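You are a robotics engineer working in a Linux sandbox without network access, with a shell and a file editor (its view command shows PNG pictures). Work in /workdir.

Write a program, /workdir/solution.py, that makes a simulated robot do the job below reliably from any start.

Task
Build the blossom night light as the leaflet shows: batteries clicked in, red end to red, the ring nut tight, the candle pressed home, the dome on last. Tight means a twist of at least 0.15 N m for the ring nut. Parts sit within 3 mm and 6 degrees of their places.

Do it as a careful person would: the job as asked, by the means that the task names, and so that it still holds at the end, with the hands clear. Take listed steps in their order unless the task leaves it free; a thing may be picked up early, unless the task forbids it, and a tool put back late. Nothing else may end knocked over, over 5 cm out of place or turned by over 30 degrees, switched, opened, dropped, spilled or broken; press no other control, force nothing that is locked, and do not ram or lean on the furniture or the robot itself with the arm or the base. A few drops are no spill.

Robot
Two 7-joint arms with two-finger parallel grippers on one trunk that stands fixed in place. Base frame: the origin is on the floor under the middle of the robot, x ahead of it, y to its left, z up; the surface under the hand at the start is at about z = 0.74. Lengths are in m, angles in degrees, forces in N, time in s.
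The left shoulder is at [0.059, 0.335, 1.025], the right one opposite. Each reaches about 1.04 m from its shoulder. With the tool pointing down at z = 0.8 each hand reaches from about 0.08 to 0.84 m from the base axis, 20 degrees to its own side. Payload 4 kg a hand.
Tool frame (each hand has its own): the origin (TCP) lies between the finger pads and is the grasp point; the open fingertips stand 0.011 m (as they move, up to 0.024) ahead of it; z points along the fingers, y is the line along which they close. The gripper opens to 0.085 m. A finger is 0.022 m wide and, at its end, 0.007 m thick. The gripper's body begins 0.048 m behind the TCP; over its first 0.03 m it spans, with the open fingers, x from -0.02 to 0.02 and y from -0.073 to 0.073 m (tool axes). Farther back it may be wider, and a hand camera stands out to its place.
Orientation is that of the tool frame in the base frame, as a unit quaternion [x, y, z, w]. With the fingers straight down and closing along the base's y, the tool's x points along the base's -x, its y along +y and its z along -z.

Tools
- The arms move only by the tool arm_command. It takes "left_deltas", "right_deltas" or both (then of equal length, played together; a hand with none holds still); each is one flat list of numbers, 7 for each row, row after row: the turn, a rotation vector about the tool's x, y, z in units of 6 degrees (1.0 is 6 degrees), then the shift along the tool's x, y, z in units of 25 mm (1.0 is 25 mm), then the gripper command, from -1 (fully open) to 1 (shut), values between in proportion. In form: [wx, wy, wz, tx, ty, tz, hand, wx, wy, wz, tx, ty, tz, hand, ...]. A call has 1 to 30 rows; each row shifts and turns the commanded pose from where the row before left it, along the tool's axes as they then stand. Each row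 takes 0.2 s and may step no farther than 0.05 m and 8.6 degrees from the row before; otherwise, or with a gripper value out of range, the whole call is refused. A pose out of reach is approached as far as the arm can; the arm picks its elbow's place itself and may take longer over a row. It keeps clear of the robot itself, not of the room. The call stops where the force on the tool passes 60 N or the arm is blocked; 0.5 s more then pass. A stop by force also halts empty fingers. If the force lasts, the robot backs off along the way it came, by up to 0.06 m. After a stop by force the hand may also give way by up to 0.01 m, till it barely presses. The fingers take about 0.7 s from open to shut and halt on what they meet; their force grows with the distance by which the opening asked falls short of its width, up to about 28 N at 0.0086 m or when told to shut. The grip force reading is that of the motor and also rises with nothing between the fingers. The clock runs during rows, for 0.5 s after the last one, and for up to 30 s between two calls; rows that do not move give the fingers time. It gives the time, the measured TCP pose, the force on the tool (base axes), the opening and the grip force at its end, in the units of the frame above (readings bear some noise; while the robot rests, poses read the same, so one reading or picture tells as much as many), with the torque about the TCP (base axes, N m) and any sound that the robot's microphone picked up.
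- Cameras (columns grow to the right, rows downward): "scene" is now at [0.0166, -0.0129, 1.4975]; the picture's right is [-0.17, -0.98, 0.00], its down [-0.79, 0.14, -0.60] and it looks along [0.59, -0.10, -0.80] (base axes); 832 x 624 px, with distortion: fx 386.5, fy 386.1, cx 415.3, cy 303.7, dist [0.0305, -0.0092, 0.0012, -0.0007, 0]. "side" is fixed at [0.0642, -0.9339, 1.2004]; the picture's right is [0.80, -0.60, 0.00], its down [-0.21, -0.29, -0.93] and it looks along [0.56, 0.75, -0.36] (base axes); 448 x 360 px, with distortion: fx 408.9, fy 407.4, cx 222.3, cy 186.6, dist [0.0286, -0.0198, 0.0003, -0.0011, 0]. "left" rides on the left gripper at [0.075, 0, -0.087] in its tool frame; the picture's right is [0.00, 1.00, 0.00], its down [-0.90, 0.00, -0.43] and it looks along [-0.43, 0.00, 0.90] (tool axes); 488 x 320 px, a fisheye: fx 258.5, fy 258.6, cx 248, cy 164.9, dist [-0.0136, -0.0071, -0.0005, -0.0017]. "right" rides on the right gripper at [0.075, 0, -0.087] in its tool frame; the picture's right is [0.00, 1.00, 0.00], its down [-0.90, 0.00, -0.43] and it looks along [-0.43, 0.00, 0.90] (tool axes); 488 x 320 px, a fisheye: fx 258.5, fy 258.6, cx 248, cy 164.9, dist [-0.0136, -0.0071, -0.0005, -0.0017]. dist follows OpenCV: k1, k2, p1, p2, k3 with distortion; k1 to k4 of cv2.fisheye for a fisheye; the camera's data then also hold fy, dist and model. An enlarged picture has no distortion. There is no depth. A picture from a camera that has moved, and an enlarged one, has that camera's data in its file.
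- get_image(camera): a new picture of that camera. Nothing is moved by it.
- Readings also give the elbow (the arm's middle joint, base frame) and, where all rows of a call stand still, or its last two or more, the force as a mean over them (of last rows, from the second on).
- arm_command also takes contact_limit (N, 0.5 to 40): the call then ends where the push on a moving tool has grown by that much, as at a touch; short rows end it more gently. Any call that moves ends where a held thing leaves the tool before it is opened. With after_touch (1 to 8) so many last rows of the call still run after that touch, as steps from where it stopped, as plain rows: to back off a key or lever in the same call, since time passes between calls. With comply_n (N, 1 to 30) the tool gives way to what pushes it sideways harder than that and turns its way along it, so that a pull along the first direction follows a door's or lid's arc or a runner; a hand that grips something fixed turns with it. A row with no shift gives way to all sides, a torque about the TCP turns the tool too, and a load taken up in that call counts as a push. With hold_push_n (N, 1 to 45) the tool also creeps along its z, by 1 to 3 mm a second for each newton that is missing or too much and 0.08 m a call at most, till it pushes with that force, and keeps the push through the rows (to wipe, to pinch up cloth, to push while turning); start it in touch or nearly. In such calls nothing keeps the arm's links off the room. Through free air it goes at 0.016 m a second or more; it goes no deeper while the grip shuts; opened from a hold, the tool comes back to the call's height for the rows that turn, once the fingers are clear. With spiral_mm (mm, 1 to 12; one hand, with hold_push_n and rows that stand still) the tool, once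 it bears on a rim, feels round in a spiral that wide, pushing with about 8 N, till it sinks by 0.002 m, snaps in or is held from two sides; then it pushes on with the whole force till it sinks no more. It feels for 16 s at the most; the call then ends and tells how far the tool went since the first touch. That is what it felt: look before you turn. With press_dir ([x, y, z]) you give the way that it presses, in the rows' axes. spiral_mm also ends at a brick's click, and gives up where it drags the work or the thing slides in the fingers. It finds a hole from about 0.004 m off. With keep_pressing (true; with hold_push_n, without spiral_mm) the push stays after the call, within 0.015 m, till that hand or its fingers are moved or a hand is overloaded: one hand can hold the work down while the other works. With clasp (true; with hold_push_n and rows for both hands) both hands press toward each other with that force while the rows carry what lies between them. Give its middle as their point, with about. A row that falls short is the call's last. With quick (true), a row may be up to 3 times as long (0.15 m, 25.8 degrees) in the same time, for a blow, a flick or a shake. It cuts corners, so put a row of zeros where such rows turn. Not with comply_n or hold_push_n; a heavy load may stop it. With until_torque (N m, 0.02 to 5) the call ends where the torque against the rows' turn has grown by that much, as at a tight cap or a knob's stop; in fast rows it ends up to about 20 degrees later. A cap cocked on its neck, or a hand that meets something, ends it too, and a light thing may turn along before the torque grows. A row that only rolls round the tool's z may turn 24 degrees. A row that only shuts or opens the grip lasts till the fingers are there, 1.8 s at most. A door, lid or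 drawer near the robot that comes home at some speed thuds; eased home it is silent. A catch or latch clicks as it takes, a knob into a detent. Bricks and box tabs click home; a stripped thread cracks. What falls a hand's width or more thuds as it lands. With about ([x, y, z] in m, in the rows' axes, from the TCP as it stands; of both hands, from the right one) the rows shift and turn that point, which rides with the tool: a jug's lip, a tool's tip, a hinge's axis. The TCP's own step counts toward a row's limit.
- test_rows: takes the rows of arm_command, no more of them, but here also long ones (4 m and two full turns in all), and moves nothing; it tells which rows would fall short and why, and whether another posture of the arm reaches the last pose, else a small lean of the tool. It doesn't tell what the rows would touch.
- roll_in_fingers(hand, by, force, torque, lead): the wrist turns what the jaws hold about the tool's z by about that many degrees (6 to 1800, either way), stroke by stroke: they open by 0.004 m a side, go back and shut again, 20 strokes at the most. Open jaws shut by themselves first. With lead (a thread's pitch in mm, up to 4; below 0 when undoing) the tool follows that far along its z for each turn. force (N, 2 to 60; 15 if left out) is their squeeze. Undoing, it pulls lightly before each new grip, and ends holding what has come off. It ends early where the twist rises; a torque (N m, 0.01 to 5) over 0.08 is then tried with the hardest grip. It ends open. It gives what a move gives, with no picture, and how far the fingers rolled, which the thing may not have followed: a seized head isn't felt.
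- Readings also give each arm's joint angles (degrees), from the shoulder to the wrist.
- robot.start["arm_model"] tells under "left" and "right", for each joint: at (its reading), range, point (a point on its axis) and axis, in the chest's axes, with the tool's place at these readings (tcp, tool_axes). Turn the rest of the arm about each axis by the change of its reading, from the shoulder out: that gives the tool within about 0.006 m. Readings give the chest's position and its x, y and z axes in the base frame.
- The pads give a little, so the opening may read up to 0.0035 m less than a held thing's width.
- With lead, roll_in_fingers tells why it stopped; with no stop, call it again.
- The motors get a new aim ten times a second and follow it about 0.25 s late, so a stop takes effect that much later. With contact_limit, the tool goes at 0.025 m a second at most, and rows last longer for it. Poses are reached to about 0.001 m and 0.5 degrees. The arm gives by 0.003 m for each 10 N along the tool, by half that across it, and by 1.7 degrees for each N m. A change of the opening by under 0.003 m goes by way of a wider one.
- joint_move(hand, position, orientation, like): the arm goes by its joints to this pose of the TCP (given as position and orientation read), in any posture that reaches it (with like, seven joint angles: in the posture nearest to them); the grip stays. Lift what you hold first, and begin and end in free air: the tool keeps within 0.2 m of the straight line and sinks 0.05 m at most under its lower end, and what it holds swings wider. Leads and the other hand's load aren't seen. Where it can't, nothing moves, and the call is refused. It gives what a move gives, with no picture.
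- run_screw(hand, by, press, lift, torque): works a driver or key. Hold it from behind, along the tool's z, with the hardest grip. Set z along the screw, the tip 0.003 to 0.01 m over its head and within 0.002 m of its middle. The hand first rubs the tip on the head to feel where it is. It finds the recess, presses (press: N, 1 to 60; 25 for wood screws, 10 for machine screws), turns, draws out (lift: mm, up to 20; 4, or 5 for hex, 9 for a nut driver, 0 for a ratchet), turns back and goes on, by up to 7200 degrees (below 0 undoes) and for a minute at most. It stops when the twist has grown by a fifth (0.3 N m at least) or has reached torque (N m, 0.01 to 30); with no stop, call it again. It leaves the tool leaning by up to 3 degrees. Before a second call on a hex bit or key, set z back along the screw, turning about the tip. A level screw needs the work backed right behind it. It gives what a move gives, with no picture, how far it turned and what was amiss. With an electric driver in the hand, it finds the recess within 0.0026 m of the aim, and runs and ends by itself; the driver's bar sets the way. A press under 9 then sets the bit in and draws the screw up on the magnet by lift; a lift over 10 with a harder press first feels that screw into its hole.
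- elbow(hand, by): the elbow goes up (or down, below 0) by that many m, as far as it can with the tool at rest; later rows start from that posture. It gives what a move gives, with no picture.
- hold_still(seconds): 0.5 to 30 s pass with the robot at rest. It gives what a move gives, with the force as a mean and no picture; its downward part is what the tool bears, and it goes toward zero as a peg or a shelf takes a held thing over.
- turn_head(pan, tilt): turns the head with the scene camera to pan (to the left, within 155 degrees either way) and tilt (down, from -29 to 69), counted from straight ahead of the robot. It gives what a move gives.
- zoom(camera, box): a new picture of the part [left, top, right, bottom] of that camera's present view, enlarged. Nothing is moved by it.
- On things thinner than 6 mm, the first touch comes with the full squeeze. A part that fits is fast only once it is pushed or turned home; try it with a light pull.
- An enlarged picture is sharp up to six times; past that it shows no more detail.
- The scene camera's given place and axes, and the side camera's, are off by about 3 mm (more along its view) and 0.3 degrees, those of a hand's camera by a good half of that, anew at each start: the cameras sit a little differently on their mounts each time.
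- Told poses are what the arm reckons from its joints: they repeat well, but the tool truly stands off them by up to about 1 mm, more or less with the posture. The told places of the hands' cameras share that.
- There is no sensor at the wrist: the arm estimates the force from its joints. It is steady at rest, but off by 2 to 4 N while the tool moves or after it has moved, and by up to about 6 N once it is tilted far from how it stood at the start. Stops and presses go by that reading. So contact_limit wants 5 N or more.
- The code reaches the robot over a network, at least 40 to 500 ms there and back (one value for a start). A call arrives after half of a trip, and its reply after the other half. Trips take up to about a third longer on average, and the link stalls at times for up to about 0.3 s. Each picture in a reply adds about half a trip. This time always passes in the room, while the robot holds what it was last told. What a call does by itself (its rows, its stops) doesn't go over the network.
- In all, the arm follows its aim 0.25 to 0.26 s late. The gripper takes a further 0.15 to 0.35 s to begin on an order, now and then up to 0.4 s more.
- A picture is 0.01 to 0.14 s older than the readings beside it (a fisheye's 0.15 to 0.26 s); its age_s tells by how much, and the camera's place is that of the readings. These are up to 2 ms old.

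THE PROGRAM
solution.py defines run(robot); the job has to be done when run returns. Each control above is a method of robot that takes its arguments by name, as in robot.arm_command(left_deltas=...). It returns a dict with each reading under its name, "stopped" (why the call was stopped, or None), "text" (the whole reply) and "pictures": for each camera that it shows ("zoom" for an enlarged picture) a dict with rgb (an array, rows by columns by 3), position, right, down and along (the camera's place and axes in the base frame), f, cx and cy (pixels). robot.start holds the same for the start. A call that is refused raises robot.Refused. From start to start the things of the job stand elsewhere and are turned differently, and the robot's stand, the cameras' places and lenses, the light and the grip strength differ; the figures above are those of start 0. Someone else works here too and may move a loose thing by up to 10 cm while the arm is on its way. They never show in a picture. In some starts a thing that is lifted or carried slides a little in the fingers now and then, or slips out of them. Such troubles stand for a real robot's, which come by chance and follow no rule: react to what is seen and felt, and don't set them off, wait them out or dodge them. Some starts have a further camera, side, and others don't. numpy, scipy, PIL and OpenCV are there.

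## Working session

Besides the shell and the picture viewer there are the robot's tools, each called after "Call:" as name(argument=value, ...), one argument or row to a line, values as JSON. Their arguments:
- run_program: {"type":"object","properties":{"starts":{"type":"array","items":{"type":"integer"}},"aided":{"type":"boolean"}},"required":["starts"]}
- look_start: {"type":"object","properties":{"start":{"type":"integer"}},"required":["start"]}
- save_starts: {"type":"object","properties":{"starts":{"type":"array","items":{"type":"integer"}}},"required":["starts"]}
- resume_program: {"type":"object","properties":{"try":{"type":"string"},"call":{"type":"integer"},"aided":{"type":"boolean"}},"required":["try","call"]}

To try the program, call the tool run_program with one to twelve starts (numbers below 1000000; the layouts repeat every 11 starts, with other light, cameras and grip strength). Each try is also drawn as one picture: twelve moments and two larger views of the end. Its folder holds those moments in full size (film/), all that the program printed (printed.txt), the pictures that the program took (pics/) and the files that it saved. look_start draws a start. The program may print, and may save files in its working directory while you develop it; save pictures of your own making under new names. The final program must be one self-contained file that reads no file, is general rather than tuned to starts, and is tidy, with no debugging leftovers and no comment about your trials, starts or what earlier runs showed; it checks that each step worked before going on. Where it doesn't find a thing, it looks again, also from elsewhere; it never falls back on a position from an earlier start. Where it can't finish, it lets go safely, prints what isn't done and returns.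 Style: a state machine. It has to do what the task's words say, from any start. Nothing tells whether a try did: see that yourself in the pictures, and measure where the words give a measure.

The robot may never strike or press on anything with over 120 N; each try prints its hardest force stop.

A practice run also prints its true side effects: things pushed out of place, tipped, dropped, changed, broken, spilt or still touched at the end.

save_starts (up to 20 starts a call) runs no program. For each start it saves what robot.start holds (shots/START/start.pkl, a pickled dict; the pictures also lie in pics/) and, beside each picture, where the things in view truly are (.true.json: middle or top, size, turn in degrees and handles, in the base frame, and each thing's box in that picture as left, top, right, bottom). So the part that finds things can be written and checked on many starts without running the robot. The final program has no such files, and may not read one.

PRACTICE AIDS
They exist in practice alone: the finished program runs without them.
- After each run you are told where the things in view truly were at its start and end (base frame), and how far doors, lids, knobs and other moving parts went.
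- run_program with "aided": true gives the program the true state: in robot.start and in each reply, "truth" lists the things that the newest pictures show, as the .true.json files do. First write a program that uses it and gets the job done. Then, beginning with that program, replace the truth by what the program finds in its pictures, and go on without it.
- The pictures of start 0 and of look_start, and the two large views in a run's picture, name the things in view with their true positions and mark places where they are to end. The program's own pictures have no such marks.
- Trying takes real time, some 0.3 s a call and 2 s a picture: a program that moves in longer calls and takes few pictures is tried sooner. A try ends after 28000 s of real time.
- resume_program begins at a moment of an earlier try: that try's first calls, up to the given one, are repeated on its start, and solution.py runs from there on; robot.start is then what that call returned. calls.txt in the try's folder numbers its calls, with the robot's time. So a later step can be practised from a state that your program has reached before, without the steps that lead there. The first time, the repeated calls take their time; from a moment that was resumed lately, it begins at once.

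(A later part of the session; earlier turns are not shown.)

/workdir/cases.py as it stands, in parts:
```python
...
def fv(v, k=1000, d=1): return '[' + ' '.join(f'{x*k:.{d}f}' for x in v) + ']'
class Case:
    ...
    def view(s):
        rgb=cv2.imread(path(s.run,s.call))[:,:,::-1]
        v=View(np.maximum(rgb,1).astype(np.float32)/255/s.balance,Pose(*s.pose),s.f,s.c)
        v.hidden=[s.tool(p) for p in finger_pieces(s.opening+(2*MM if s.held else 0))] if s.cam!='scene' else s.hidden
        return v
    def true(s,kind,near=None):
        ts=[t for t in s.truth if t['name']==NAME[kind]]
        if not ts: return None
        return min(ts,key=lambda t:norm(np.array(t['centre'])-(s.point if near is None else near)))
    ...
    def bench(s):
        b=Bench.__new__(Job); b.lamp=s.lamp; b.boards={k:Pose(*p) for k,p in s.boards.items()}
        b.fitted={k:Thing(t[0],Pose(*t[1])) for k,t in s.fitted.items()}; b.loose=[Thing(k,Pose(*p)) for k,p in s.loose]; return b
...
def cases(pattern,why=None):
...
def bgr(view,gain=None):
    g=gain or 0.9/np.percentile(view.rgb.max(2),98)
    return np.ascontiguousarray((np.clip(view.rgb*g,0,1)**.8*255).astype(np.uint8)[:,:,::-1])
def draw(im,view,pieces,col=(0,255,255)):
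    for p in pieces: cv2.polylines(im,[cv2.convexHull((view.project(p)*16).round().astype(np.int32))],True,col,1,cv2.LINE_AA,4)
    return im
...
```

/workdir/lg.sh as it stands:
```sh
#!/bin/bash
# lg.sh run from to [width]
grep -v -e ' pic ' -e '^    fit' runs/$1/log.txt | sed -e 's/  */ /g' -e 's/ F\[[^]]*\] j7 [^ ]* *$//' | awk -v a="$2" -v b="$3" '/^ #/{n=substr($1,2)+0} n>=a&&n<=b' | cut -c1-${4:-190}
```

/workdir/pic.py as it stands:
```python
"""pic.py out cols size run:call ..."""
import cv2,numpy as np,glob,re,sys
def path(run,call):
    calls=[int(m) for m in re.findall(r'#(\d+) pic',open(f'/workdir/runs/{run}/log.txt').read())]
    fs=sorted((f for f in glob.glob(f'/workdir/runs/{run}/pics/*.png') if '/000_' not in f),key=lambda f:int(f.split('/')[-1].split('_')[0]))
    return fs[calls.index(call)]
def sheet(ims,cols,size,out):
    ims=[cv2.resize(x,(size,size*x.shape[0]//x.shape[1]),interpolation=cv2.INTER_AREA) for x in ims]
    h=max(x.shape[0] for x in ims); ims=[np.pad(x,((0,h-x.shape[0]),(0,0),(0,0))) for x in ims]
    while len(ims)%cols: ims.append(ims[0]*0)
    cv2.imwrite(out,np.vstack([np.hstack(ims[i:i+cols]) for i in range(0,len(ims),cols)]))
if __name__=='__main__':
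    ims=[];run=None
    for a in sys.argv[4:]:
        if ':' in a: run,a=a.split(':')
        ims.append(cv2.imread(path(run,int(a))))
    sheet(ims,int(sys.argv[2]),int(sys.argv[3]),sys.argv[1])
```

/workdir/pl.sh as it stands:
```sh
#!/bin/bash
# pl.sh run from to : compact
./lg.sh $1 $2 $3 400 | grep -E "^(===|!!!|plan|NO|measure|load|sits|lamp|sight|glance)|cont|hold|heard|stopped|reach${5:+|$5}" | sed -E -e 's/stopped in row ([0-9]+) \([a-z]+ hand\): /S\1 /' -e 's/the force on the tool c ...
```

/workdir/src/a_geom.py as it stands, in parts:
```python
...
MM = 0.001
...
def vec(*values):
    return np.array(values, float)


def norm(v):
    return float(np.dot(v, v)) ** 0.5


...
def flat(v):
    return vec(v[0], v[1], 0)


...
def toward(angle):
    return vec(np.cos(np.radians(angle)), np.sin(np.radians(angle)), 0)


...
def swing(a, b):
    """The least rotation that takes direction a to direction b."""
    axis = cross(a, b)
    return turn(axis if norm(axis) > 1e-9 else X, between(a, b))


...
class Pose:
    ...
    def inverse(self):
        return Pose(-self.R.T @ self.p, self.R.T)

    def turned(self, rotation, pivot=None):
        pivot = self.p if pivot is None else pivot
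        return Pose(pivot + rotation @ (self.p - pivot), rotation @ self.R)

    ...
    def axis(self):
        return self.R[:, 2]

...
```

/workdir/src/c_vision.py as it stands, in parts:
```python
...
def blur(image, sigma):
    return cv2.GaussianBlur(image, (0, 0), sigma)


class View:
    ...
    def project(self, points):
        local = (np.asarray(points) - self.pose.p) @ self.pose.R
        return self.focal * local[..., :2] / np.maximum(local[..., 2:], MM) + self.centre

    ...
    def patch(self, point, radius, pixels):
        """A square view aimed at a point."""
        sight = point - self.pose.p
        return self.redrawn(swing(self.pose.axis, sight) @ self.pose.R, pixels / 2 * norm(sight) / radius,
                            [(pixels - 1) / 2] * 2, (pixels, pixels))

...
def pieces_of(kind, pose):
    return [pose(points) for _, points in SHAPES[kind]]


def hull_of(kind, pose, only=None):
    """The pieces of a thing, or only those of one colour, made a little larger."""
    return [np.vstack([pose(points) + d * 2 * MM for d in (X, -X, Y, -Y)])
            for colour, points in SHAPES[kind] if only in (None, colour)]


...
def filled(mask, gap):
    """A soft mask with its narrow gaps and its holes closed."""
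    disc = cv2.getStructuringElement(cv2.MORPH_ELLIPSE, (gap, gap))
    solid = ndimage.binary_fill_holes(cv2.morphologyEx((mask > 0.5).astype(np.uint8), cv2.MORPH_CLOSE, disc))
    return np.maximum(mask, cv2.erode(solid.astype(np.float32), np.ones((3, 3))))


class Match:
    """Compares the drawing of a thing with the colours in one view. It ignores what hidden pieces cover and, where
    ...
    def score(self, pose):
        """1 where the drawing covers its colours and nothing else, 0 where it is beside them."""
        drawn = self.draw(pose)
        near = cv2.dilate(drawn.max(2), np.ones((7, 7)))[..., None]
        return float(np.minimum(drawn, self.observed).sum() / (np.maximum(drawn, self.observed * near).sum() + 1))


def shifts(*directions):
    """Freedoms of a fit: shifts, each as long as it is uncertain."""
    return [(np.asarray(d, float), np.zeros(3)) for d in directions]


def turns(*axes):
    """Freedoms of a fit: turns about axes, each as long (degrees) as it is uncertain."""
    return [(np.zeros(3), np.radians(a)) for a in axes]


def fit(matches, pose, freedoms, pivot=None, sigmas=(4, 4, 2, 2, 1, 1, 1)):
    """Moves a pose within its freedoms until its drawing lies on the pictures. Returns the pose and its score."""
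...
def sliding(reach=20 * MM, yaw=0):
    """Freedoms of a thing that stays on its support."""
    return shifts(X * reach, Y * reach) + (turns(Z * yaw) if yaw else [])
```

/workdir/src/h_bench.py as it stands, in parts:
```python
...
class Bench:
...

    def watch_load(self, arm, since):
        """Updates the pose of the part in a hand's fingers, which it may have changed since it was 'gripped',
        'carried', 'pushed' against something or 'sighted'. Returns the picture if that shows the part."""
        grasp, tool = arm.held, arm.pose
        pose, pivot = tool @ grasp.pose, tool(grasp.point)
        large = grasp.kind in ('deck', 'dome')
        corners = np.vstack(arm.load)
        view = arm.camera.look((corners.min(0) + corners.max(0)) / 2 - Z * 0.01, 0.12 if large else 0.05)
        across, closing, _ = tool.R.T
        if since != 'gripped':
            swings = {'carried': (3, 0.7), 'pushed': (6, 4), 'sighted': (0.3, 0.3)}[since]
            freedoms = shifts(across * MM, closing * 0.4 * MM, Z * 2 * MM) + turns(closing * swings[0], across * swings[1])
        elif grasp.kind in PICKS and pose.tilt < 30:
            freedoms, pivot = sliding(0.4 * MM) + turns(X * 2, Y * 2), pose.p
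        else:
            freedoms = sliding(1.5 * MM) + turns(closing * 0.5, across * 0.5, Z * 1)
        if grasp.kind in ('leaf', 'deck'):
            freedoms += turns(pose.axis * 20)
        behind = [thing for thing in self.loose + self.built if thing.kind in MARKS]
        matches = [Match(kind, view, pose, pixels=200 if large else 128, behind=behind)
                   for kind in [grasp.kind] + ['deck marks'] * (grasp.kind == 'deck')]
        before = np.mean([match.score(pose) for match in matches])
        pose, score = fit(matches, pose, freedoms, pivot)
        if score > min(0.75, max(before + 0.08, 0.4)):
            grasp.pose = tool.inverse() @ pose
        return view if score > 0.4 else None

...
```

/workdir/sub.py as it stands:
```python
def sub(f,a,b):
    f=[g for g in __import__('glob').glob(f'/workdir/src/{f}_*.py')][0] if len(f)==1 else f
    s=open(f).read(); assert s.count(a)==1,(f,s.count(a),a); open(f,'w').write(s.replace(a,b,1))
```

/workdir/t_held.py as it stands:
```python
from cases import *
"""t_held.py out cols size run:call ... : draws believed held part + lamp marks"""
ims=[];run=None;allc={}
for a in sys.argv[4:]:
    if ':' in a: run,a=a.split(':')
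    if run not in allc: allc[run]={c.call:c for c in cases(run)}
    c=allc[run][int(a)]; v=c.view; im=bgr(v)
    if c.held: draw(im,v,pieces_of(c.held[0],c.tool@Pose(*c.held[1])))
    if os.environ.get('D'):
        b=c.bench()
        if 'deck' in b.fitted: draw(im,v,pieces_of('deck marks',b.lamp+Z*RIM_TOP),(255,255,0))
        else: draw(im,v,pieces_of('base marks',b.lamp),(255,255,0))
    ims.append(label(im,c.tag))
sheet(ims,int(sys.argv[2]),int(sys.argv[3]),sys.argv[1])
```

View /workdir/v/a.png

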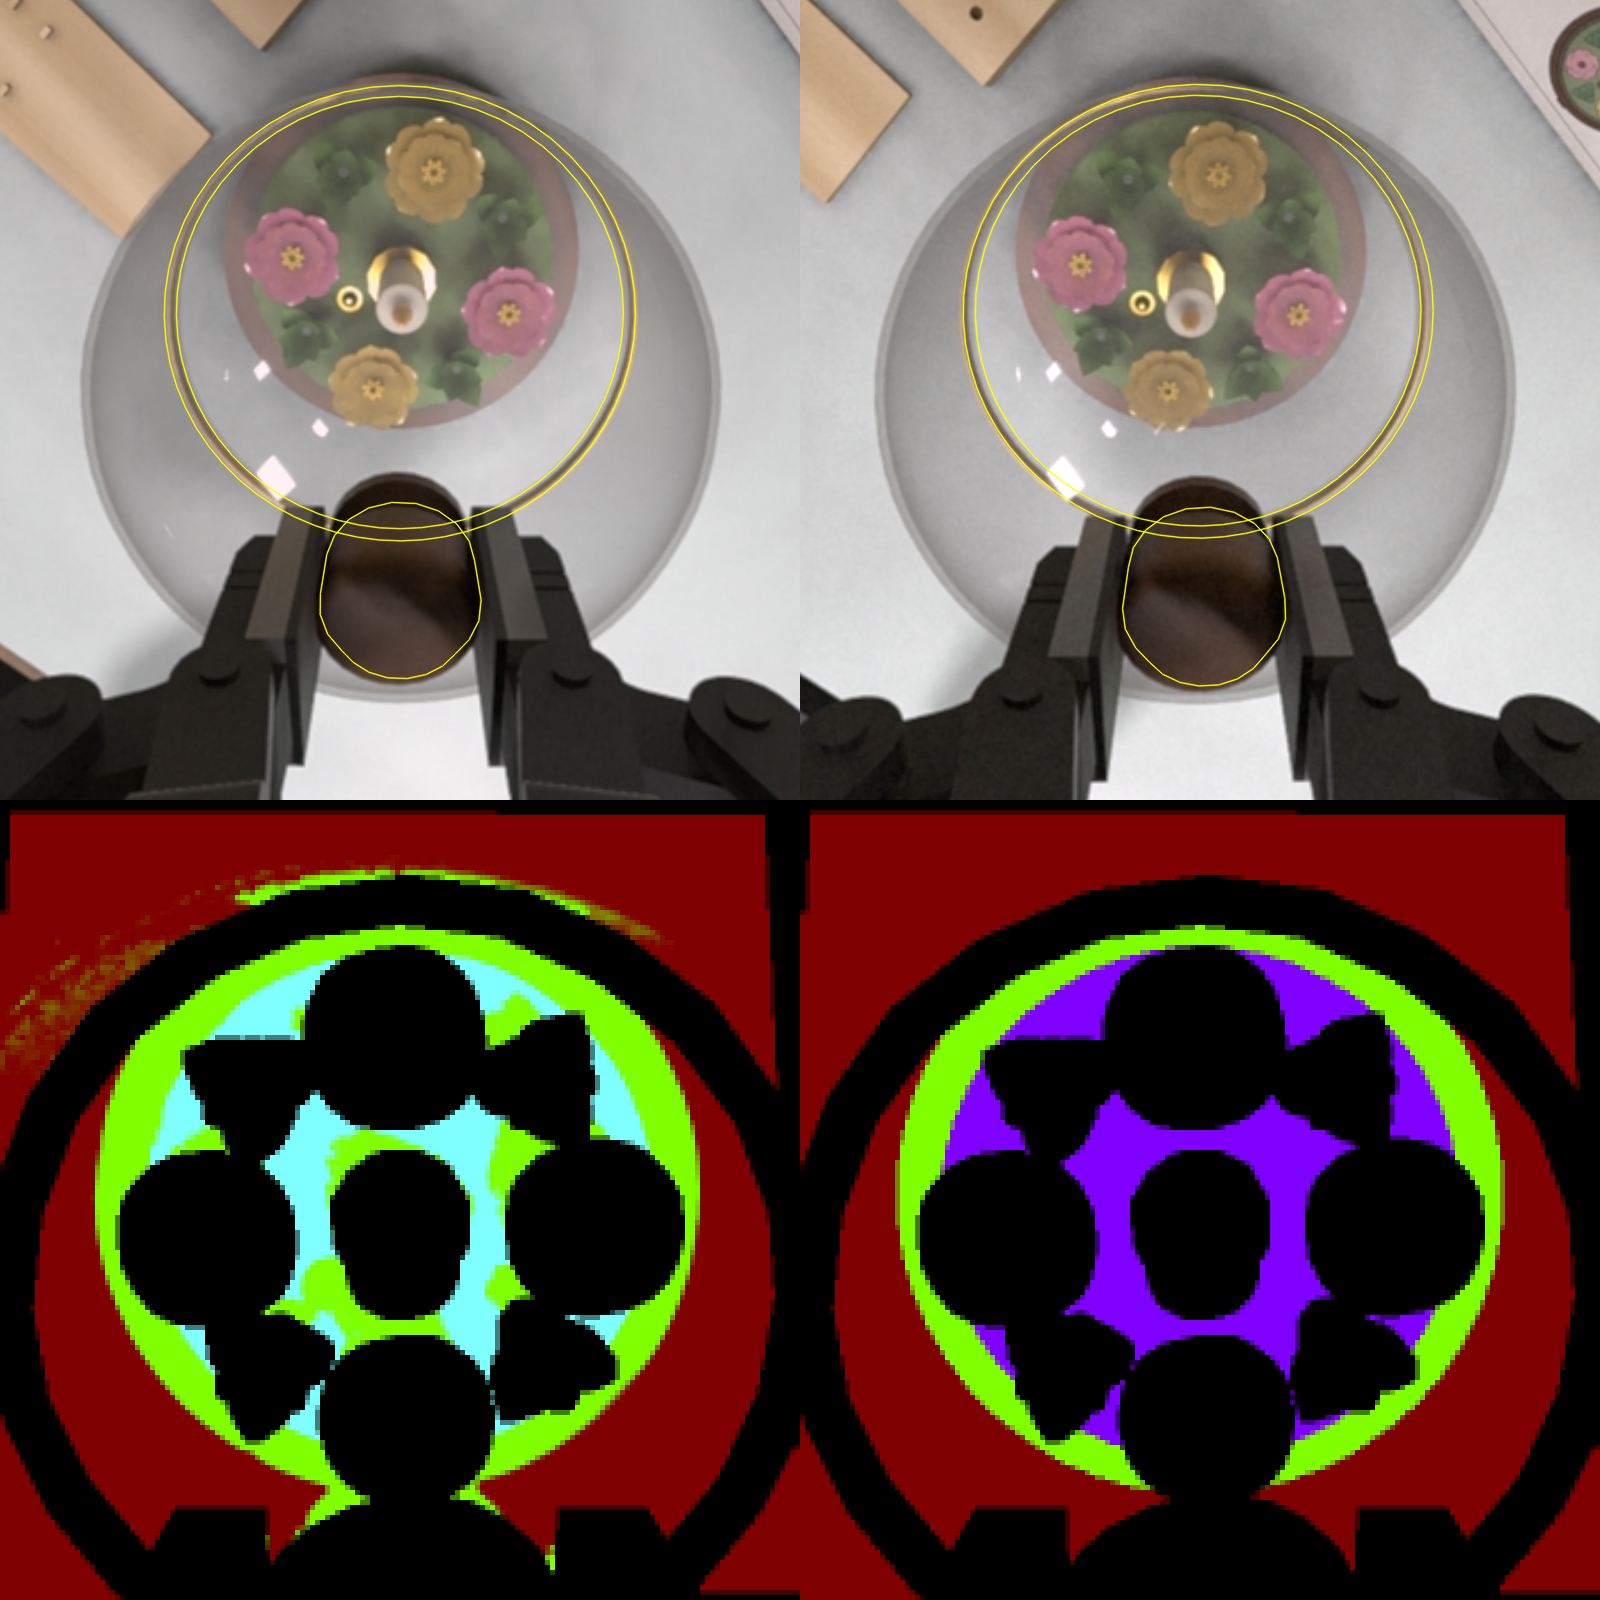

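```bash
cd /workdir && cat >> src/d_find.py <<'E'
def find_dome_rim(view, middle):
    """The middle of the dome's thin brass rim near where it is expected, or None. Its size tells its height."""
    overhead = view.overhead(middle, (0.1, 0.1), 0.4 * MM)
    red, green, blue = cv2.split(blur(overhead.rgb, 1.5))
    warmth = (red + green - 2 * blue) / np.maximum(red + green + blue, 0.1)
    angles, radii = np.arange(0, 360, 3), np.arange(64, 96, 0.4) * MM
    rays = np.array([toward(angle) for angle in angles])
    pixels = overhead.project(middle + rays[:, None] * radii[:, None]).astype(np.float32)
    ridge = cv2.morphologyEx(cv2.remap(warmth, pixels, None, cv2.INTER_LINEAR), cv2.MORPH_TOPHAT, np.ones((1, 13)))
    found, terms = radii[ridge.argmax(1)], rays + Z
    circle = vec(0, 0, np.median(found))
    for tolerance in (8 * MM, 4 * MM, 2 * MM, MM, MM):
        on_rim = (np.abs(terms @ circle - found) < tolerance) & (ridge.max(1) > 0.02)
        circle = np.linalg.lstsq(terms[on_rim], found[on_rim], rcond=None)[0]
    if on_rim.mean() < 0.4:
        return None
    return view.pose.p + (middle + flat(circle) - view.pose.p) * DOME_RIM / circle[2]


E
python3 - <<'E'
from sub import sub
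sub('b', "SOCKET_FLOOR = 8 * MM\n", "SOCKET_FLOOR = 8 * MM\nDOME_RIM = 80 * MM\n")
sub('c', """            masks = [mask if colour in ('green', 'pit') else filled(mask, 7) for colour, mask in zip(self.colours, masks)]""",
"""            open_work = ('green', 'pit', 'wood') if kind == 'lamp' else ('green', 'pit')
            masks = [mask if colour in open_work else filled(mask, 7) for colour, mask in zip(self.colours, masks)]""")
E
cat > t_dome.py <<'E'
from cases import *
for c in cases('01[89]_*','fit_dome'):
    if c.cam=='scene' or not c.held: continue
    b=c.bench(); v=c.view
    part=c.tool@Pose(*c.held[1])
    if 'watch_lamp' in c.why:
        pose=b.lamp; parts=[t for t in b.fitted.values() if t.kind not in('deck','battery')]
        hid=[p for t in parts for p in hull_of(t.kind,pose@t.pose)]+hull_of('dome',part)
        o=[Match('lamp',v,pose,30*MM,160,hid)]
        p,s=fit(o,pose,sliding(),sigmas=(8,8,5,3,2,1))
        print(c.tag,'lamp',f"{s:.2f} {fv((p.p-c.true('base')['centre'])[:2])}")
    else:
        tr=np.array(c.true('dome')['centre']); pivot=c.tool(c.held[2])
        low=pivot+(tr-pivot)*(norm(tr-pivot)+.0775)/norm(tr-pivot)
        r=[find_dome_rim(v,part.p+d) for d in (0,vec(.006,-.005,.005))]
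        print(c.tag,c.why[-3],'prior',fv(part.p-low),'rim',[x is not None and fv(x-low) for x in r], 'vs prior',fv(r[0]-part.p))
E
python3 t_dome.py
```

```text
18s13#403 lamp 0.65 [0.5 -0.3]
18s13#414 lamp 0.65 [0.9 -0.0]
18s13#447 lamp 0.63 [0.4 0.2]
18s13#457 lamp 0.66 [0.7 -0.4]
18s13#458 approach prior [0.4 -2.3 -0.2] rim ['[0.6 -1.3 2.8]', '[0.5 -1.5 2.2]'] vs prior [0.2 0.9 3.0]
18s15#408 lamp 0.77 [1.3 0.8]
18s15#409 approach prior [-0.2 0.9 0.7] rim ['[0.1 1.3 3.0]', '[-0.0 1.2 2.4]'] vs prior [0.3 0.4 2.3]
18s17#411 lamp 0.76 [1.0 0.0]
18s17#412 approach prior [0.3 -1.9 0.3] rim ['[0.9 -0.9 2.4]', '[0.7 -1.0 1.9]'] vs prior [0.6 1.0 2.1]
18s17#426 lamp 0.77 [1.0 0.1]
18s17#427 approach prior [2.0 6.2 5.3] rim ['[3.3 1.9 3.2]', '[3.3 1.9 3.2]'] vs prior [1.3 -4.3 -2.2]
18s17#461 lamp 0.73 [1.0 0.0]
18s17#462 approach prior [3.1 1.6 0.8] rim ['[1.6 1.5 2.5]', '[1.4 1.4 2.0]'] vs prior [-1.4 -0.1 1.7]
18s21#417 lamp 0.79 [1.2 0.3]
18s21#427 lamp 0.79 [0.8 -0.0]
18s21#458 lamp 0.69 [0.7 0.4]
18s21#459 approach prior [-1.9 -0.2 -0.1] rim ['[-1.9 0.9 2.1]', '[-2.1 0.9 1.7]'] vs prior [-0.0 1.2 2.2]
```

```bash
cd /workdir && cat > t_dome2.py <<'E'
from cases import *
C={(c.run,c.call):c for c in cases('018_*','fit_dome')}
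ims=[]
c=C['018_start13',447]; b=c.bench(); pose=b.lamp; parts=[t for t in b.fitted.values() if t.kind not in('deck','battery')]
hid=[p for t in parts for p in hull_of(t.kind,pose@t.pose)]+hull_of('dome',c.tool@Pose(*c.held[1]))
m=Match('lamp',c.view,pose,30*MM,160,hid)
ims.append(bgr(m.view))
for a in (m.observed,m.draw(pose)): ims.append((np.dstack([a,m.seen[...,0]*.5])*255).astype(np.uint8))
sheet(ims,3,360,'v/a.png')
for a in range(0,360,45):
    x,y=m.view.project(pose(toward(a)*.083+Z*.03)).astype(int); print(a,[round(float(m.view.masks[k][y,x]),2) for k in('hue','saturation','value')])
E
python3 t_dome2.py
```

```text
0 [7.56, 0.16, 0.44]
45 [-24.51, 0.13, 0.79]
90 [14.93, 0.24, 0.41]
135 [25.33, 0.15, 0.32]
180 [12.25, 0.2, 0.29]
225 [9.77, 0.18, 0.33]
270 [12.03, 0.22, 0.41]
315 [34.09, 0.46, 0.57]
```

View /workdir/v/a.png

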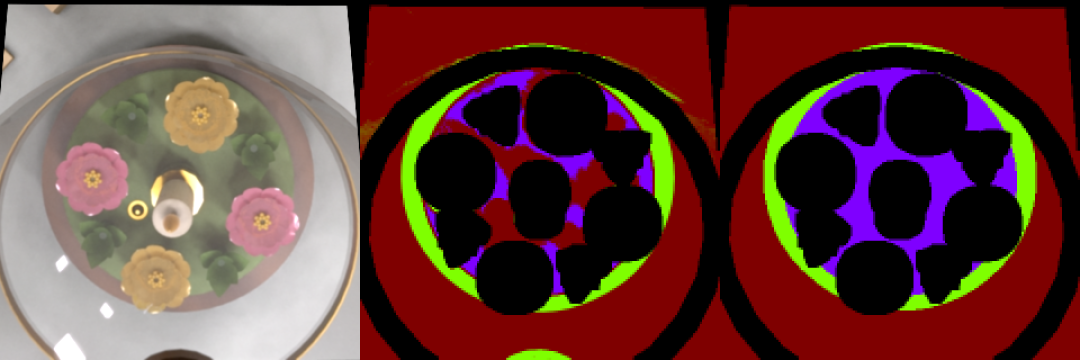

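```bash
cd /workdir && python3 - <<'E'
from sub import sub
sub('c', "'lime': (66, 125, 0.16, 2)", "'lime': (56, 125, 0.14, 2)")
sub('h', """        across, closing, _ = tool.R.T
        if since != 'gripped':""", """        if grasp.kind == 'dome':
            expected = pose(Z * 2 * MM)
            rim = find_dome_rim(view, expected)
            if rim is not None:
                pose = pose.turned(swing(expected - pivot, rim - pivot), expected) + (rim - expected)
                grasp.pose = tool.inverse() @ pose
            return view
        across, closing, _ = tool.R.T
        if since != 'gripped':""")
E
python3 t_dome.py | grep lamp | tr '\n' ' '; echo; ./pl.sh 018_start13 48 60; ./pl.sh 018_start13 201 232; echo; ./pl.sh 018_start20 400 408 150 ' (pink|yellow|leaf|base) '; grep -A8 '^survey' runs/018_start20/log.txt | tail -9 | cut -c1-200
```

```text
18s13#403 lamp 0.89 [0.7 -0.1] 18s13#414 lamp 0.86 [1.1 0.2] 18s13#447 lamp 0.85 [0.6 0.3] 18s13#457 lamp 0.86 [0.9 -0.1] 18s15#408 lamp 0.89 [1.4 0.9] 18s17#411 lamp 0.93 [1.0 0.1] 18s17#426 lamp 0.92 [1.1 0.3] 18s17#461 lamp 0.87 [1.1 0.0] 18s21#417 lamp 0.91 [1.1 0.4] 18s21#427 lamp 0.92 [0.9 0.1] 18s21#458 lamp 0.88 [0.8 0.5] 
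measure 0s battery [420.1 110.9 747.2] y-114.9 t90.0 h-115 ERR [0.1 -0.1 0.2] true y-24 t126
plan battery [420 111 747] t90 left c3.1 w14 take f-115 l0 -> lamp ('battery', 0) f1 l12 0s
 #55 115s l2 [420.0 110.7 767.5] f-115 l0 op27.6 F[-1 1 -0] cont8 
!!! Hitch('the fingers did not close on the battery')
=== recover at 117s call 56
=== fit_battery at 125s call 65
plan battery [443 176 747] t90 left c3.1 w14 take f-112 l0 -> lamp ('battery', 0) f1 l12 0s
=== fit_candle at 370s call 201
plan candle [516 136 748] t0 right c0.0 w21 take f-30 l0 -> lamp f-60 l0 0s
measure 0s candle [514.5 134.7 790.5] y0.0 t0.0 h0 ERR [-0.5 -0.3 -0.5] true y90 t0
plan candle [514 135 748] t0 right c0.0 w21 take f0 l0 -> lamp f-30 l0 0s
 #207 383s r2 [514.9 134.6 814.7] f0 l0 op35.3 F[0 0 2] cont8 
load t0.1 ERR [-0.1 0.5 -0.5] t1 in [-0.0 -0.0 23.7] [0.0 0.0] TRUEin [0.1 0.5 23.2]
lamp 573.3 -209.0 y-104.4 E[1.3 -0.0] y-104 t0
load t2.1 ERR [0.6 0.6 -0.9] t1 in [0.3 0.5 25.5] [1.9 0.0] TRUEin [0.0 1.3 24.6]
 #214 394s r2 [572.0 -208.3 876.6] f-30 l2 op20.9 F[-1 1 2] cont10 
 #215 396s r5 [572.7 -208.5 869.7] f-30 l2 op20.9 F[-1 0 2] cont6 S4 touch
 #216 413s r2 [570.6 -208.1 868.3] f-29 l3 op20.9 F[2 -2 10] hold15 spir3 
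 #217 416s r8 [571.1 -206.7 868.0] f-30 l2 op20.9 F[-3 -1 22] hold20 
 #218 419s r8 [571.4 -206.2 867.9] f-30 l2 op20.9 F[-5 1 27] hold26 
!!! Hitch('the candle does not snap home')
=== recover at 419s call 218
=== fit_candle at 427s call 227
lamp 573.4 -208.6 y-104.4 E[0.4 0.4] y-104 t0
load t2.3 ERR [1.0 -0.6 -0.2] t7 in [0.4 0.6 22.1] [-0.4 -0.1] TRUEin [-0.8 0.6 21.9]
 #231 443s r2 [572.7 -208.0 874.2] f-30 l0 op20.9 F[1 2 1] cont10 
 #232 445s r6 [573.2 -207.3 868.5] f-30 l1 op20.9 F[0 1 2] cont6 S4 touch

 #401 743s r2 [724.4 -172.6 848.7] f-120 l8 op39.7 F[-0 -0 -0] cont10 
 #402 746s r11 [723.8 -173.8 835.6] f-121 l9 op39.7 F[-1 -0 4] cont5 
load t0.9 ERR [0.2 0.2 0.7] t1 in [2.7 -0.5 38.9] [-7.9 1.5] TRUEin [3.0 -0.5 39.6]
lamp 698.4 -126.6 y-13.9 E[0.4 1.4] y-12 t0
sits True yellow [724.5 -169.8 795.5] y119.3 t0.0 h0 ERR [-0.5 1.2 -0.5] true y-153 t0
=== fit_blossom at 750s call 406
NO PLAN pink [922.7 203.4 740.0] 5s
!!! Hitch('no hand can get at the part')
=== recover at 750s call 406
 pink [922.8 203.4 765.5] y0.0 t0.0 h0 ERR [-0.2 0.4 -0.5] true y140 t0 s0.77 
 base [699.9 -127.9 772.0] y-12.2 t0.0 h0 ERR [1.9 0.1 0.0] true y-12 t0 s1.00
=== fit_blossom at 762s call 414
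NO PLAN pink [922.8 203.4 740.0] 5s
!!! Hitch('no hand can get at the part')
=== recover at 762s call 414
 pink [922.7 203.4 765.5] y0.0 t0.0 h0 ERR [-0.3 0.4 -0.5] true y140 t0 s0.90 
 base [699.9 -127.9 772.0] y-11.9 t0.0 h0 ERR [1.9 0.1 0.0] true y-12 t0 s1.00
=== fit_blossom at 762s call 420
NO PLAN pink [922.7 203.4 740.0] 6s
!!! Hitch('no hand can get at the part')
=== recover at 762s call 420
 pink [922.8 203.4 765.5] y0.0 t0.0 h0 ERR [-0.2 0.4 -0.5] true y140 t0 s0.77 
 base [700.0 -127.9 772.0] y-12.0 t0.0 h0 ERR [2.0 0.1 0.0] true y-12 t0 s1.00
=== fit_blossom at 762s call 426
NO PLAN pink [922.8 203.4 740.0] 4s
!!! Hitch('no hand can get at the part')
=== recover at 762s call 426
 pink [922.7 203.4 765.5] y0.0 t0.0 h0 ERR [-0.3 0.4 -0.5] true y140 t0 s0.77 
 base [699.9 -127.9 772.0] y-12.0 t0.0 h0 ERR [1.9 0.1 0.0] true y-12 t0 s1.00
=== fit_blossom at 762s call 432
NO PLAN pink [922.7 203.4 740.0] 4s
!!! Hitch('no hand can get at the part')
=== finish at 762s call 432
--
survey 3s boards {'rack': ('[700.9 95.6 740.0]', 90.2), 'rest': ('[574.8 92.7 740.0]', 83.8), 'leaflet': ('[817.6 -169.2 740.0]', -1.5)} 
   dome [651.6 -460.4 817.5] y0.0 t0.0 h0 ERR [1.6 0.6 0.5] true y0 t0 s1.00 
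   pink [922.7 203.4 765.5] y0.0 t0.0 h0 ERR [-0.3 0.4 -0.5] true y140 t0 s0.77 
   base [699.9 -127.9 772.0] y-12.0 t0.0 h0 ERR [1.9 0.1 0.0] true y-12 t0 s1.00
=== fit_blossom at 762s call 432
NO PLAN pink [922.7 203.4 740.0] 4s
!!! Hitch('no hand can get at the part')
=== finish at 762s call 432
```

```bash
cd /workdir && ./pl.sh 018_start18 398 530 135 'op[0-9]\.|l1 ' | cut -c1-135; cat runs/018_start18/printed.txt | tail -8
```

```text
measure 0s leaf [595.3 260.3 762.0] y29.9 t1.2 h66 ERR [-0.7 -0.7 0.0] true y29 t0
plan leaf [595 260 740] t1 left c2.3 w29 take f-45 l8 -> lamp ('pick', 1) f-38 l8 0s
 #404 659s l2 [594.1 261.7 793.8] f-45 l8 op42.9 F[0 -1 -1] cont8 
 #405 660s l1 [594.1 261.7 793.9] f-45 l8 op28.5
load t1.2 ERR [-0.0 -0.6 0.0] t1 in [-3.0 0.3 31.8] [7.2 -0.9] TRUEin [-3.4 -0.1 31.7]
 #408 665s l23 [598.9 84.3 954.3] f-41 l8 op0.0 F[1 0 -0] heard: thud
!!! Hitch('the leaf left the fingers')
=== recover at 665s call 408
 #409 669s l15 [430.4 673.6 949.4] f40 l0 op0.0
 #410 669s l1 [430.0 669.8 950.7] f40 l0 op0.0
=== fit_leaf at 669s call 416
plan leaf [505 154 746] t0 right c0.8 w29 take f60 l0 -> lamp ('pick', 1) f-15 l0 0s
measure 1s leaf [518.8 158.8 754.4] y-73.9 t74.7 h-163 ERR [-2.2 0.8 -8.6] true y45 t49
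plan leaf [539 165 749] t75 right c12.8 w12 take f17 l16 -> room f-0 l15 1s
 #422 687s r2 [527.8 161.4 773.5] f17 l16 op21.8 F[-0 0 0] cont8 
!!! Hitch('the fingers did not close on the leaf')
=== recover at 688s call 423
=== fit_leaf at 697s call 433
plan leaf [503 155 746] t0 right c0.7 w29 take f45 l0 -> lamp ('pick', 1) f-15 l0 0s
measure 1s leaf [510.7 161.5 768.0] y29.4 t4.1 h82 ERR [-9.3 2.5 5.0] true y43 t49
plan leaf [510 160 746] t4 right c0.9 w29 take f45 l0 -> lamp ('pick', 1) f-15 l0 0s
 #439 712s r2 [511.1 163.3 799.4] f45 l0 op43.2 F[-0 1 1] cont8 
!!! Hitch('the fingers did not close on the leaf')
=== recover at 714s call 440
=== fit_leaf at 724s call 450
plan leaf [563 157 745] t74 left c19.5 w29 take f-67 l33 -> rack f-180 l42 1s
measure 0s leaf [557.7 177.4 748.6] y-160.1 t76.6 h109 ERR [-0.3 0.4 -0.4] true y-161 t74
plan leaf [565 157 744] t77 left c3.8 w29 take f-71 l0 -> room f-0 l3 1s
 #456 739s l2 [550.9 195.2 764.9] f-71 l0 op37.8 F[-1 -1 1] cont8 
 #457 740s l1 [551.0 195.3 765.1] f-70 l0 op29.4
load t76.4 ERR [-0.3 1.7 -1.5] t76 in [18.6 0.5 16.5] [-55.7 -0.4] TRUEin [20.2 0.8 15.0]
 #461 747s l1 [373.6 -76.9 796.9] f0 l3 op28.8
load t69.7 ERR [-2.3 0.4 -3.3] t74 in [18.0 1.9 17.3] [-54.6 -1.2] TRUEin [20.1 2.2 13.9]
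 #463 748s l2 [371.8 -74.7 774.0] f2 l2 op28.8 F[1 -0 0] cont10 
 #464 750s l3 [373.7 -75.6 764.2] f1 l2 op28.8 F[1 1 3] cont6 
 #465 751s l1 [373.5 -75.8 764.1] f1 l1 op35.8
 #466 752s l5 [373.0 -75.7 815.0] f1 l1 op35.8
plan leaf [413 -77 741] t74 left c18.1 w29 take f-0 l32 -> rack f90 l42 1s
measure 0s leaf [393.8 -80.3 750.1] y-97.3 t72.4 h173 ERR [-0.2 -0.3 1.1] true y-98 t74
plan leaf [415 -83 743] t72 left c17.5 w29 take f-7 l32 -> rack f90 l40 1s
 #472 762s l2 [368.0 -77.5 767.3] f-7 l32 op43.2 F[-1 0 1] cont8 
 #473 763s l1 [367.9 -77.5 767.4] f-7 l32 op29.4
load t72.4 ERR [-0.2 -0.2 0.1] t75 in [13.1 0.6 28.5] [-37.1 0.1] TRUEin [13.1 0.3 28.7]
load t0.3 ERR [1.1 -0.1 1.0] t2 in [13.1 0.6 28.5] [-37.1 0.1] TRUEin [13.8 -0.5 29.3]
 #479 771s l2 [620.2 -12.5 813.7] f90 l40 op29.4 F[2 2 -0] cont10 
 #480 774s l11 [622.0 -12.4 801.3] f90 l41 op29.4 F[2 -1 0] cont5 S11 touch
load False t0.4 ERR [0.4 -0.0 1.1] t2 in [13.1 0.6 28.5] [-37.1 0.1] TRUEin [13.8 0.2 29.4]
load t0.1 ERR [0.8 0.4 1.2] t2 in [13.1 0.6 28.5] [-37.1 0.1] TRUEin [13.5 -0.3 29.7]
 #486 779s l2 [621.4 -11.9 814.4] f90 l41 op29.4 F[3 -1 1] cont10 
 #487 782s l11 [621.6 -11.7 801.3] f90 l41 op29.4 F[1 -2 2] cont5 S11 touch
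load False t0.3 ERR [0.2 0.6 1.1] t2 in [13.1 0.6 28.5] [-37.1 0.1] TRUEin [13.3 0.3 29.8]
load t0.1 ERR [0.6 0.4 0.7] t2 in [13.1 0.6 28.5] [-37.1 0.1] TRUEin [13.2 0.0 29.4]
 #493 787s l2 [621.6 -12.1 814.1] f90 l40 op29.4 F[2 -0 1] cont10 
 #494 789s l11 [621.7 -12.0 801.3] f90 l40 op29.4 F[0 -1 4] cont5 
load False t0.4 ERR [0.4 0.7 1.0] t3 in [13.1 0.6 28.5] [-37.1 0.1] TRUEin [13.2 0.2 29.8]
!!! Hitch('the leaf pick does not find its hole')
=== recover at 791s call 496
=== fit_leaf at 800s call 504
 #506 812s l1 [621.2 -9.7 840.3] f90 l41 op29.4
load t0.2 ERR [0.9 -0.3 1.1] t2 in [13.1 0.6 28.5] [-37.1 0.1] TRUEin [14.0 -0.3 29.2]
 #509 814s l2 [622.2 -11.8 813.8] f89 l40 op29.4 F[1 1 0] cont10 
 #510 817s l11 [621.3 -10.5 801.3] f89 l40 op29.4 F[2 -1 3] cont5 S11 touch
load False t0.1 ERR [0.9 -0.0 1.1] t2 in [13.1 0.6 28.5] [-37.1 0.1] TRUEin [13.8 -0.3 29.4]
load t0.1 ERR [0.9 -0.4 1.3] t2 in [13.1 0.6 28.5] [-37.1 0.1] TRUEin [14.2 -0.3 29.3]
 #516 822s l2 [621.3 -10.7 814.1] f89 l40 op29.4 F[2 -1 1] cont10 
 #517 825s l11 [621.1 -10.5 801.0] f89 l41 op29.4 F[1 -1 1] cont5 S11 touch
load False t0.4 ERR [0.7 -0.2 0.8] t2 in [13.1 0.6 28.5] [-37.1 0.1] TRUEin [13.8 -0.1 29.0]
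load t0.2 ERR [0.6 0.1 0.3] t2 in [13.1 0.6 28.5] [-37.1 0.1] TRUEin [13.2 -0.0 28.8]
 #523 829s l2 [621.2 -10.6 814.8] f90 l40 op29.4 F[1 -1 -0] cont10 
 #524 832s l12 [621.5 -10.4 801.3] f89 l41 op29.4 F[2 -0 1] cont5 S12 touch
load False t0.3 ERR [1.1 -0.1 1.1] t2 in [13.1 0.6 28.5] [-37.1 0.1] TRUEin [13.9 -0.5 29.3]
!!! Hitch('the leaf pick does not find its hole')
=== finish at 834s call 526
 #529 841s l2 [518.8 248.9 806.6] f-11 l41 op29.4 F[1 2 -1] cont10 
 #530 843s l5 [519.7 248.8 792.8] f-11 l41 op29.4 F[2 1 0] cont6 S5 touch
While planting the leaves: the leaf left the fingers
While planting the leaves: the fingers did not close on the leaf
While planting the leaves: the fingers did not close on the leaf
While planting the leaves: the leaf pick does not find its hole
While planting the leaves: the leaf pick does not find its hole
While clearing the left hand: the left arm did not get where it was sent (out of reach)
Not done: planting the leaves, planting the blossoms, checking the picks, setting the dome on.
robot time 848 calls 533 pics 200
```

```bash
cd /workdir && for s in 11 13 15 17 18 20 21; do echo "--- $s"; awk '/=== fit_candle/{f=1} /=== fit_leaf/{f=0} f' runs/018_start$s/log.txt | grep -E '^load|^lamp|cont6|hold|!!!' | sed -E -e 's/ j7 [^ ]*//' -e 's/  */ /g' -e 's/^load True candle .* (t[0-9.]*) h[^ ]* (ERR [^]]*\]) true y[^ ]* (t[0-9]*).*/\1 \2 \3/' -e 's/^lamp.*deck.*(ERR[^]]*\]).*/lamp \1/' -e 's/stopped in row.*/STOP/' | tail -n +2 | cut -c1-110| tr '\n' '|'; echo; done; python3 t_held.py v/a.png 3 400 018_start18:478 481 488; cat t_plan.py
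```

```text
--- 11
lamp ERR [0.2 0.2 0.0]|t2.1 ERR [-0.8 -0.5 -1.0] t1| #215 370s r6 [645.9 -192.2 870.1] f-0 l2 op20.8 F[-1 -2 1] cont6 STOP| #216 376s r2 [642.8 -192.7 858.9] f0 l3 op20.8 F[2 -2 1] hold15 spir3 heard: snap|
--- 13
lamp ERR [0.3 -1.0 0.0]|t2.1 ERR [0.6 0.6 -0.9] t1| #215 396s r5 [572.7 -208.5 869.7] f-30 l2 op20.9 F[-1 0 2] cont6 STOP| #216 413s r2 [570.6 -208.1 868.3] f-29 l3 op20.9 F[2 -2 10] hold15 spir3 | #217 416s r8 [571.1 -206.7 868.0] f-30 l2 op20.9 F[-3 -1 22] hold20 | #218 419s r8 [571.4 -206.2 867.9] f-30 l2 op20.9 F[-5 1 27] hold26 |!!! Hitch('the candle does not snap home')|lamp ERR [0.4 -0.6 0.0]|t2.3 ERR [1.0 -0.6 -0.2] t7| #232 445s r6 [573.2 -207.3 868.5] f-30 l1 op20.9 F[0 1 2] cont6 STOP| #233 454s r2 [568.6 -206.1 861.8] f-30 l1 op20.9 F[0 1 1] hold15 spir3 STOP| #234 456s r8 [569.0 -206.3 860.6] f-30 l1 op20.9 F[-5 0 19] hold20 | #235 459s r8 [571.9 -207.3 856.6] f-30 l1 op20.9 F[-3 -3 25] hold26 heard: snap|
--- 15
lamp ERR [-0.1 2.0 0.0]|t2.0 ERR [-0.7 -0.4 -1.2] t0| #215 361s r6 [580.5 -195.7 870.9] f-0 l2 op20.7 F[-1 2 3] cont6 STOP| #216 366s r2 [578.0 -195.5 859.9] f-0 l2 op20.7 F[1 1 4] hold15 spir3 heard: snap|
--- 17
lamp ERR [0.1 0.5 0.0]|t0.7 ERR [0.4 2.0 -1.4] t1| #200 355s l5 [621.4 -91.1 864.8] f-120 l1 op20.8 F[1 1 -1] cont6 STOP| #201 358s l2 [621.1 -90.8 859.0] f-120 l1 op20.8 F[-1 1 4] hold15 spir3 heard: snap|
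--- 18
lamp ERR [-0.6 0.3 0.0]|t2.1 ERR [-1.0 0.8 -2.3] t1| #304 514s r6 [587.5 -130.3 864.2] f-30 l2 op20.8 F[-0 1 0] cont6 STOP| #305 523s r2 [585.9 -129.2 858.6] f-31 l3 op20.8 F[0 0 1] hold15 spir3 heard: snap|
--- 20
lamp ERR [0.7 0.3 0.0]|t0.2 ERR [0.9 -0.1 -0.3] t0| #236 418s r5 [697.6 -128.3 863.3] f15 l8 op20.8 F[3 0 -2] cont6 STOP| #237 426s r2 [695.5 -130.4 858.4] f15 l9 op20.8 F[1 1 -1] hold15 spir3 heard: snap|
--- 21
lamp ERR [-1.1 0.1 0.0]|t0.5 ERR [-1.0 0.2 -0.7] t1| #212 372s l6 [593.6 -125.3 864.8] f-89 l8 op20.8 F[1 0 -0] cont6 STOP| #213 376s l2 [593.2 -125.6 859.3] f-90 l8 op20.8 F[-0 -1 -1] hold15 spir3 heard: snap|
from cases import *
from t_sur2 import old
class Fake:
    class Refused(Exception): pass
    def __init__(s,n): s.start=pickle.load(open(f'shots/{n}/start.pkl','rb'))
def views(n):
    if n in (1,6): return [c.view for c in cases(f'015_start{n}') if 'overview' in c.why or '_ovw' in c.why][6:12]
    return old(n)[0]
def show(J,p,thing):
    if p is None: return 'NONE '+thing.kind+str(thing.pose.p)
    put=J.frames[p.place.frame]@p.put
    return '%s%s(%.2f,%.2f) %s c%.1f t%d->%s t%d'%(thing.kind[:4],'~' if thing.lying and thing.kind!='battery' else '',*thing.pose.p[:2],p.arm.name[0],p.cost,between(p.take.axis,-Z)+.5,p.place.frame[:2],between(put.axis,-Z)+.5)
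def job(n):
    J=Job(Fake(n)); fn=f'/tmp/sur{n}.pkl'
    if not os.path.exists(fn):
        J.survey(views(n)); P=lambda p:(p.p,p.R)
        pickle.dump((P(J.lamp),{k:P(p) for k,p in J.boards.items()},[(t.kind,P(t.pose)) for t in J.loose],P(J.bare[0].pose),J.bare[0].focal,J.bare[0].centre,J.bare[1]),open(fn,'wb'))
    l,b,lo,vp,f,c,d=pickle.load(open(fn,'rb'))
    J.lamp=Pose(*l); J.boards={k:Pose(*p) for k,p in b.items()}; J.loose=[Thing(k,Pose(*p)) for k,p in lo]; J.bare=View(np.zeros(d.shape+(3,),np.float32),Pose(*vp),f,c),d
    return J
def simulate(J,limit=1.5):
    out=[]
    def do(pbk):
        owner=J.nearest_arm(J.lamp.p)
        for k in range(5):
            ts=sorted((t for t in J.loose if t.kind in pbk),key=lambda t: norm(t.middle-owner.shoulder)+t.lying*(t.kind in PICKS))
            if not ts: return
            t0=time.time()
            for thing in ts:
                p=J.plan_for(thing,pbk[thing.kind],J.arms)
                if p: break
                out.append(show(J,p,thing))
            if p and (p.cost>limit or p.place.frame!='lamp' or k): out.append(show(J,p,thing)+(' %.0fs'%(time.time()-t0) if time.time()-t0>3 else ''))
            J.loose.remove(thing)
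            if p is None: return None,thing
            if p.place.frame=='lamp': J.fitted[p.place.slot or thing.kind]=Thing(thing.kind,p.place.pose); return p,thing
            J.loose.append(Thing(thing.kind,J.frames[p.place.frame]@p.place.pose))
        out.append('LOOP')
    class Stop(Exception): pass
    def bring(pbk): do(pbk); raise Stop
    J.bring=bring
    for f in [J.fit_battery]*2+[J.fit_deck,J.fit_nut,J.fit_candle]+[J.fit_leaf]*4+[J.fit_blossom]*4+[J.fit_dome]:
        try: f()
        except Stop: pass
    return out
if __name__=='__main__':
  for n in [int(a) for a in sys.argv[1:]]:
    J=job(n); print(n,'lamp',fv(J.lamp.p[:2],1,2),' | '.join(simulate(J,4.3)))
```

View /workdir/v/a.png

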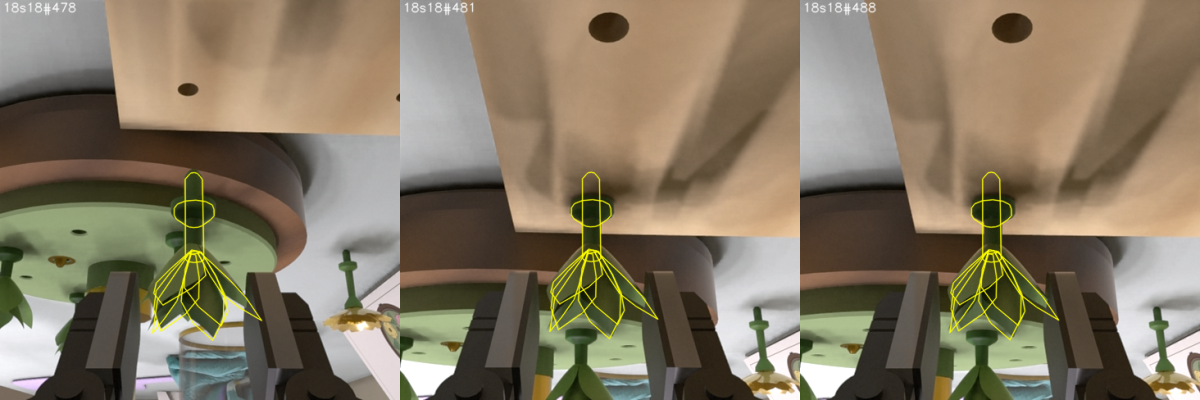

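```bash
cd /workdir && cat > t_can.py <<'E'
from cases import *
ims=[]
cs=[c for c in cases('018_*','fit_candle') if c.held and 'watch_load' in c.why]
for c in cs:
    v=c.view; part=c.tool@Pose(*c.held[1]); tr=np.array(c.true('candle')['centre']); pivot=c.tool(c.held[2]); across,closing,_=c.tool.R.T
    fr=shifts(across*MM,closing*.4*MM,Z*2*MM)+turns(closing*3,across*.7)
    m=[Match('candle',v,part,pixels=128)]
    p,s=fit(m,part,fr,pivot); T=c.tool.inverse()
    print(c.tag,c.why[-3][:5],f'{m[0].score(part):.2f}->{s:.2f}','prior',fv(T(part(Z*.0425))-T(tr)),'fit',fv(T(p(Z*.0425))-T(tr)),'turn',fv((T@p).axis[:2]-(T@part).axis[:2],57.3))
    if c.why[-3]=='approach' and len(ims)<6:
        im=bgr(m[0].view); im=cv2.resize(im,(400,400)); v2=v.patch(part(Z*.045),.055,400); im=bgr(v2); draw(im,v2,pieces_of('candle',part+(tr-part(Z*.0425))),(255,0,0)); ims.append(im)
        ims.append((np.dstack([m[0].observed,m[0].seen[...,0]*.4])*255).astype(np.uint8))
sheet(ims,6,270,'v/a.png')
E
python3 t_can.py
```

```text
18s11#213 appro 0.80->0.83 prior [-0.5 0.7 0.6] fit [-0.8 0.6 1.0] turn [1.9 0.1]
18s13#213 appro 0.75->0.81 prior [-0.0 -1.3 -0.9] fit [0.3 -0.8 0.9] turn [1.9 0.0]
18s13#230 appro 0.77->0.82 prior [1.1 -0.1 3.6] fit [1.2 0.0 0.2] turn [-2.3 -0.1]
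18s15#213 appro 0.74->0.81 prior [-0.4 1.1 0.4] fit [-0.7 0.4 1.2] turn [2.0 -0.0]
18s17#198 appro 0.85->0.87 prior [-2.3 0.9 0.3] fit [-2.0 0.7 1.4] turn [-0.5 0.3]
18s18#302 appro 0.79->0.84 prior [-1.3 -0.4 1.6] fit [-1.3 -0.2 2.3] turn [1.9 0.4]
18s20#234 appro 0.65->0.65 prior [0.8 0.3 0.4] fit [0.8 0.5 1.3] turn [1.0 -0.3]
18s21#210 appro 0.85->0.86 prior [-0.5 1.2 0.7] fit [-0.3 1.0 0.7] turn [-0.3 -0.1]
```

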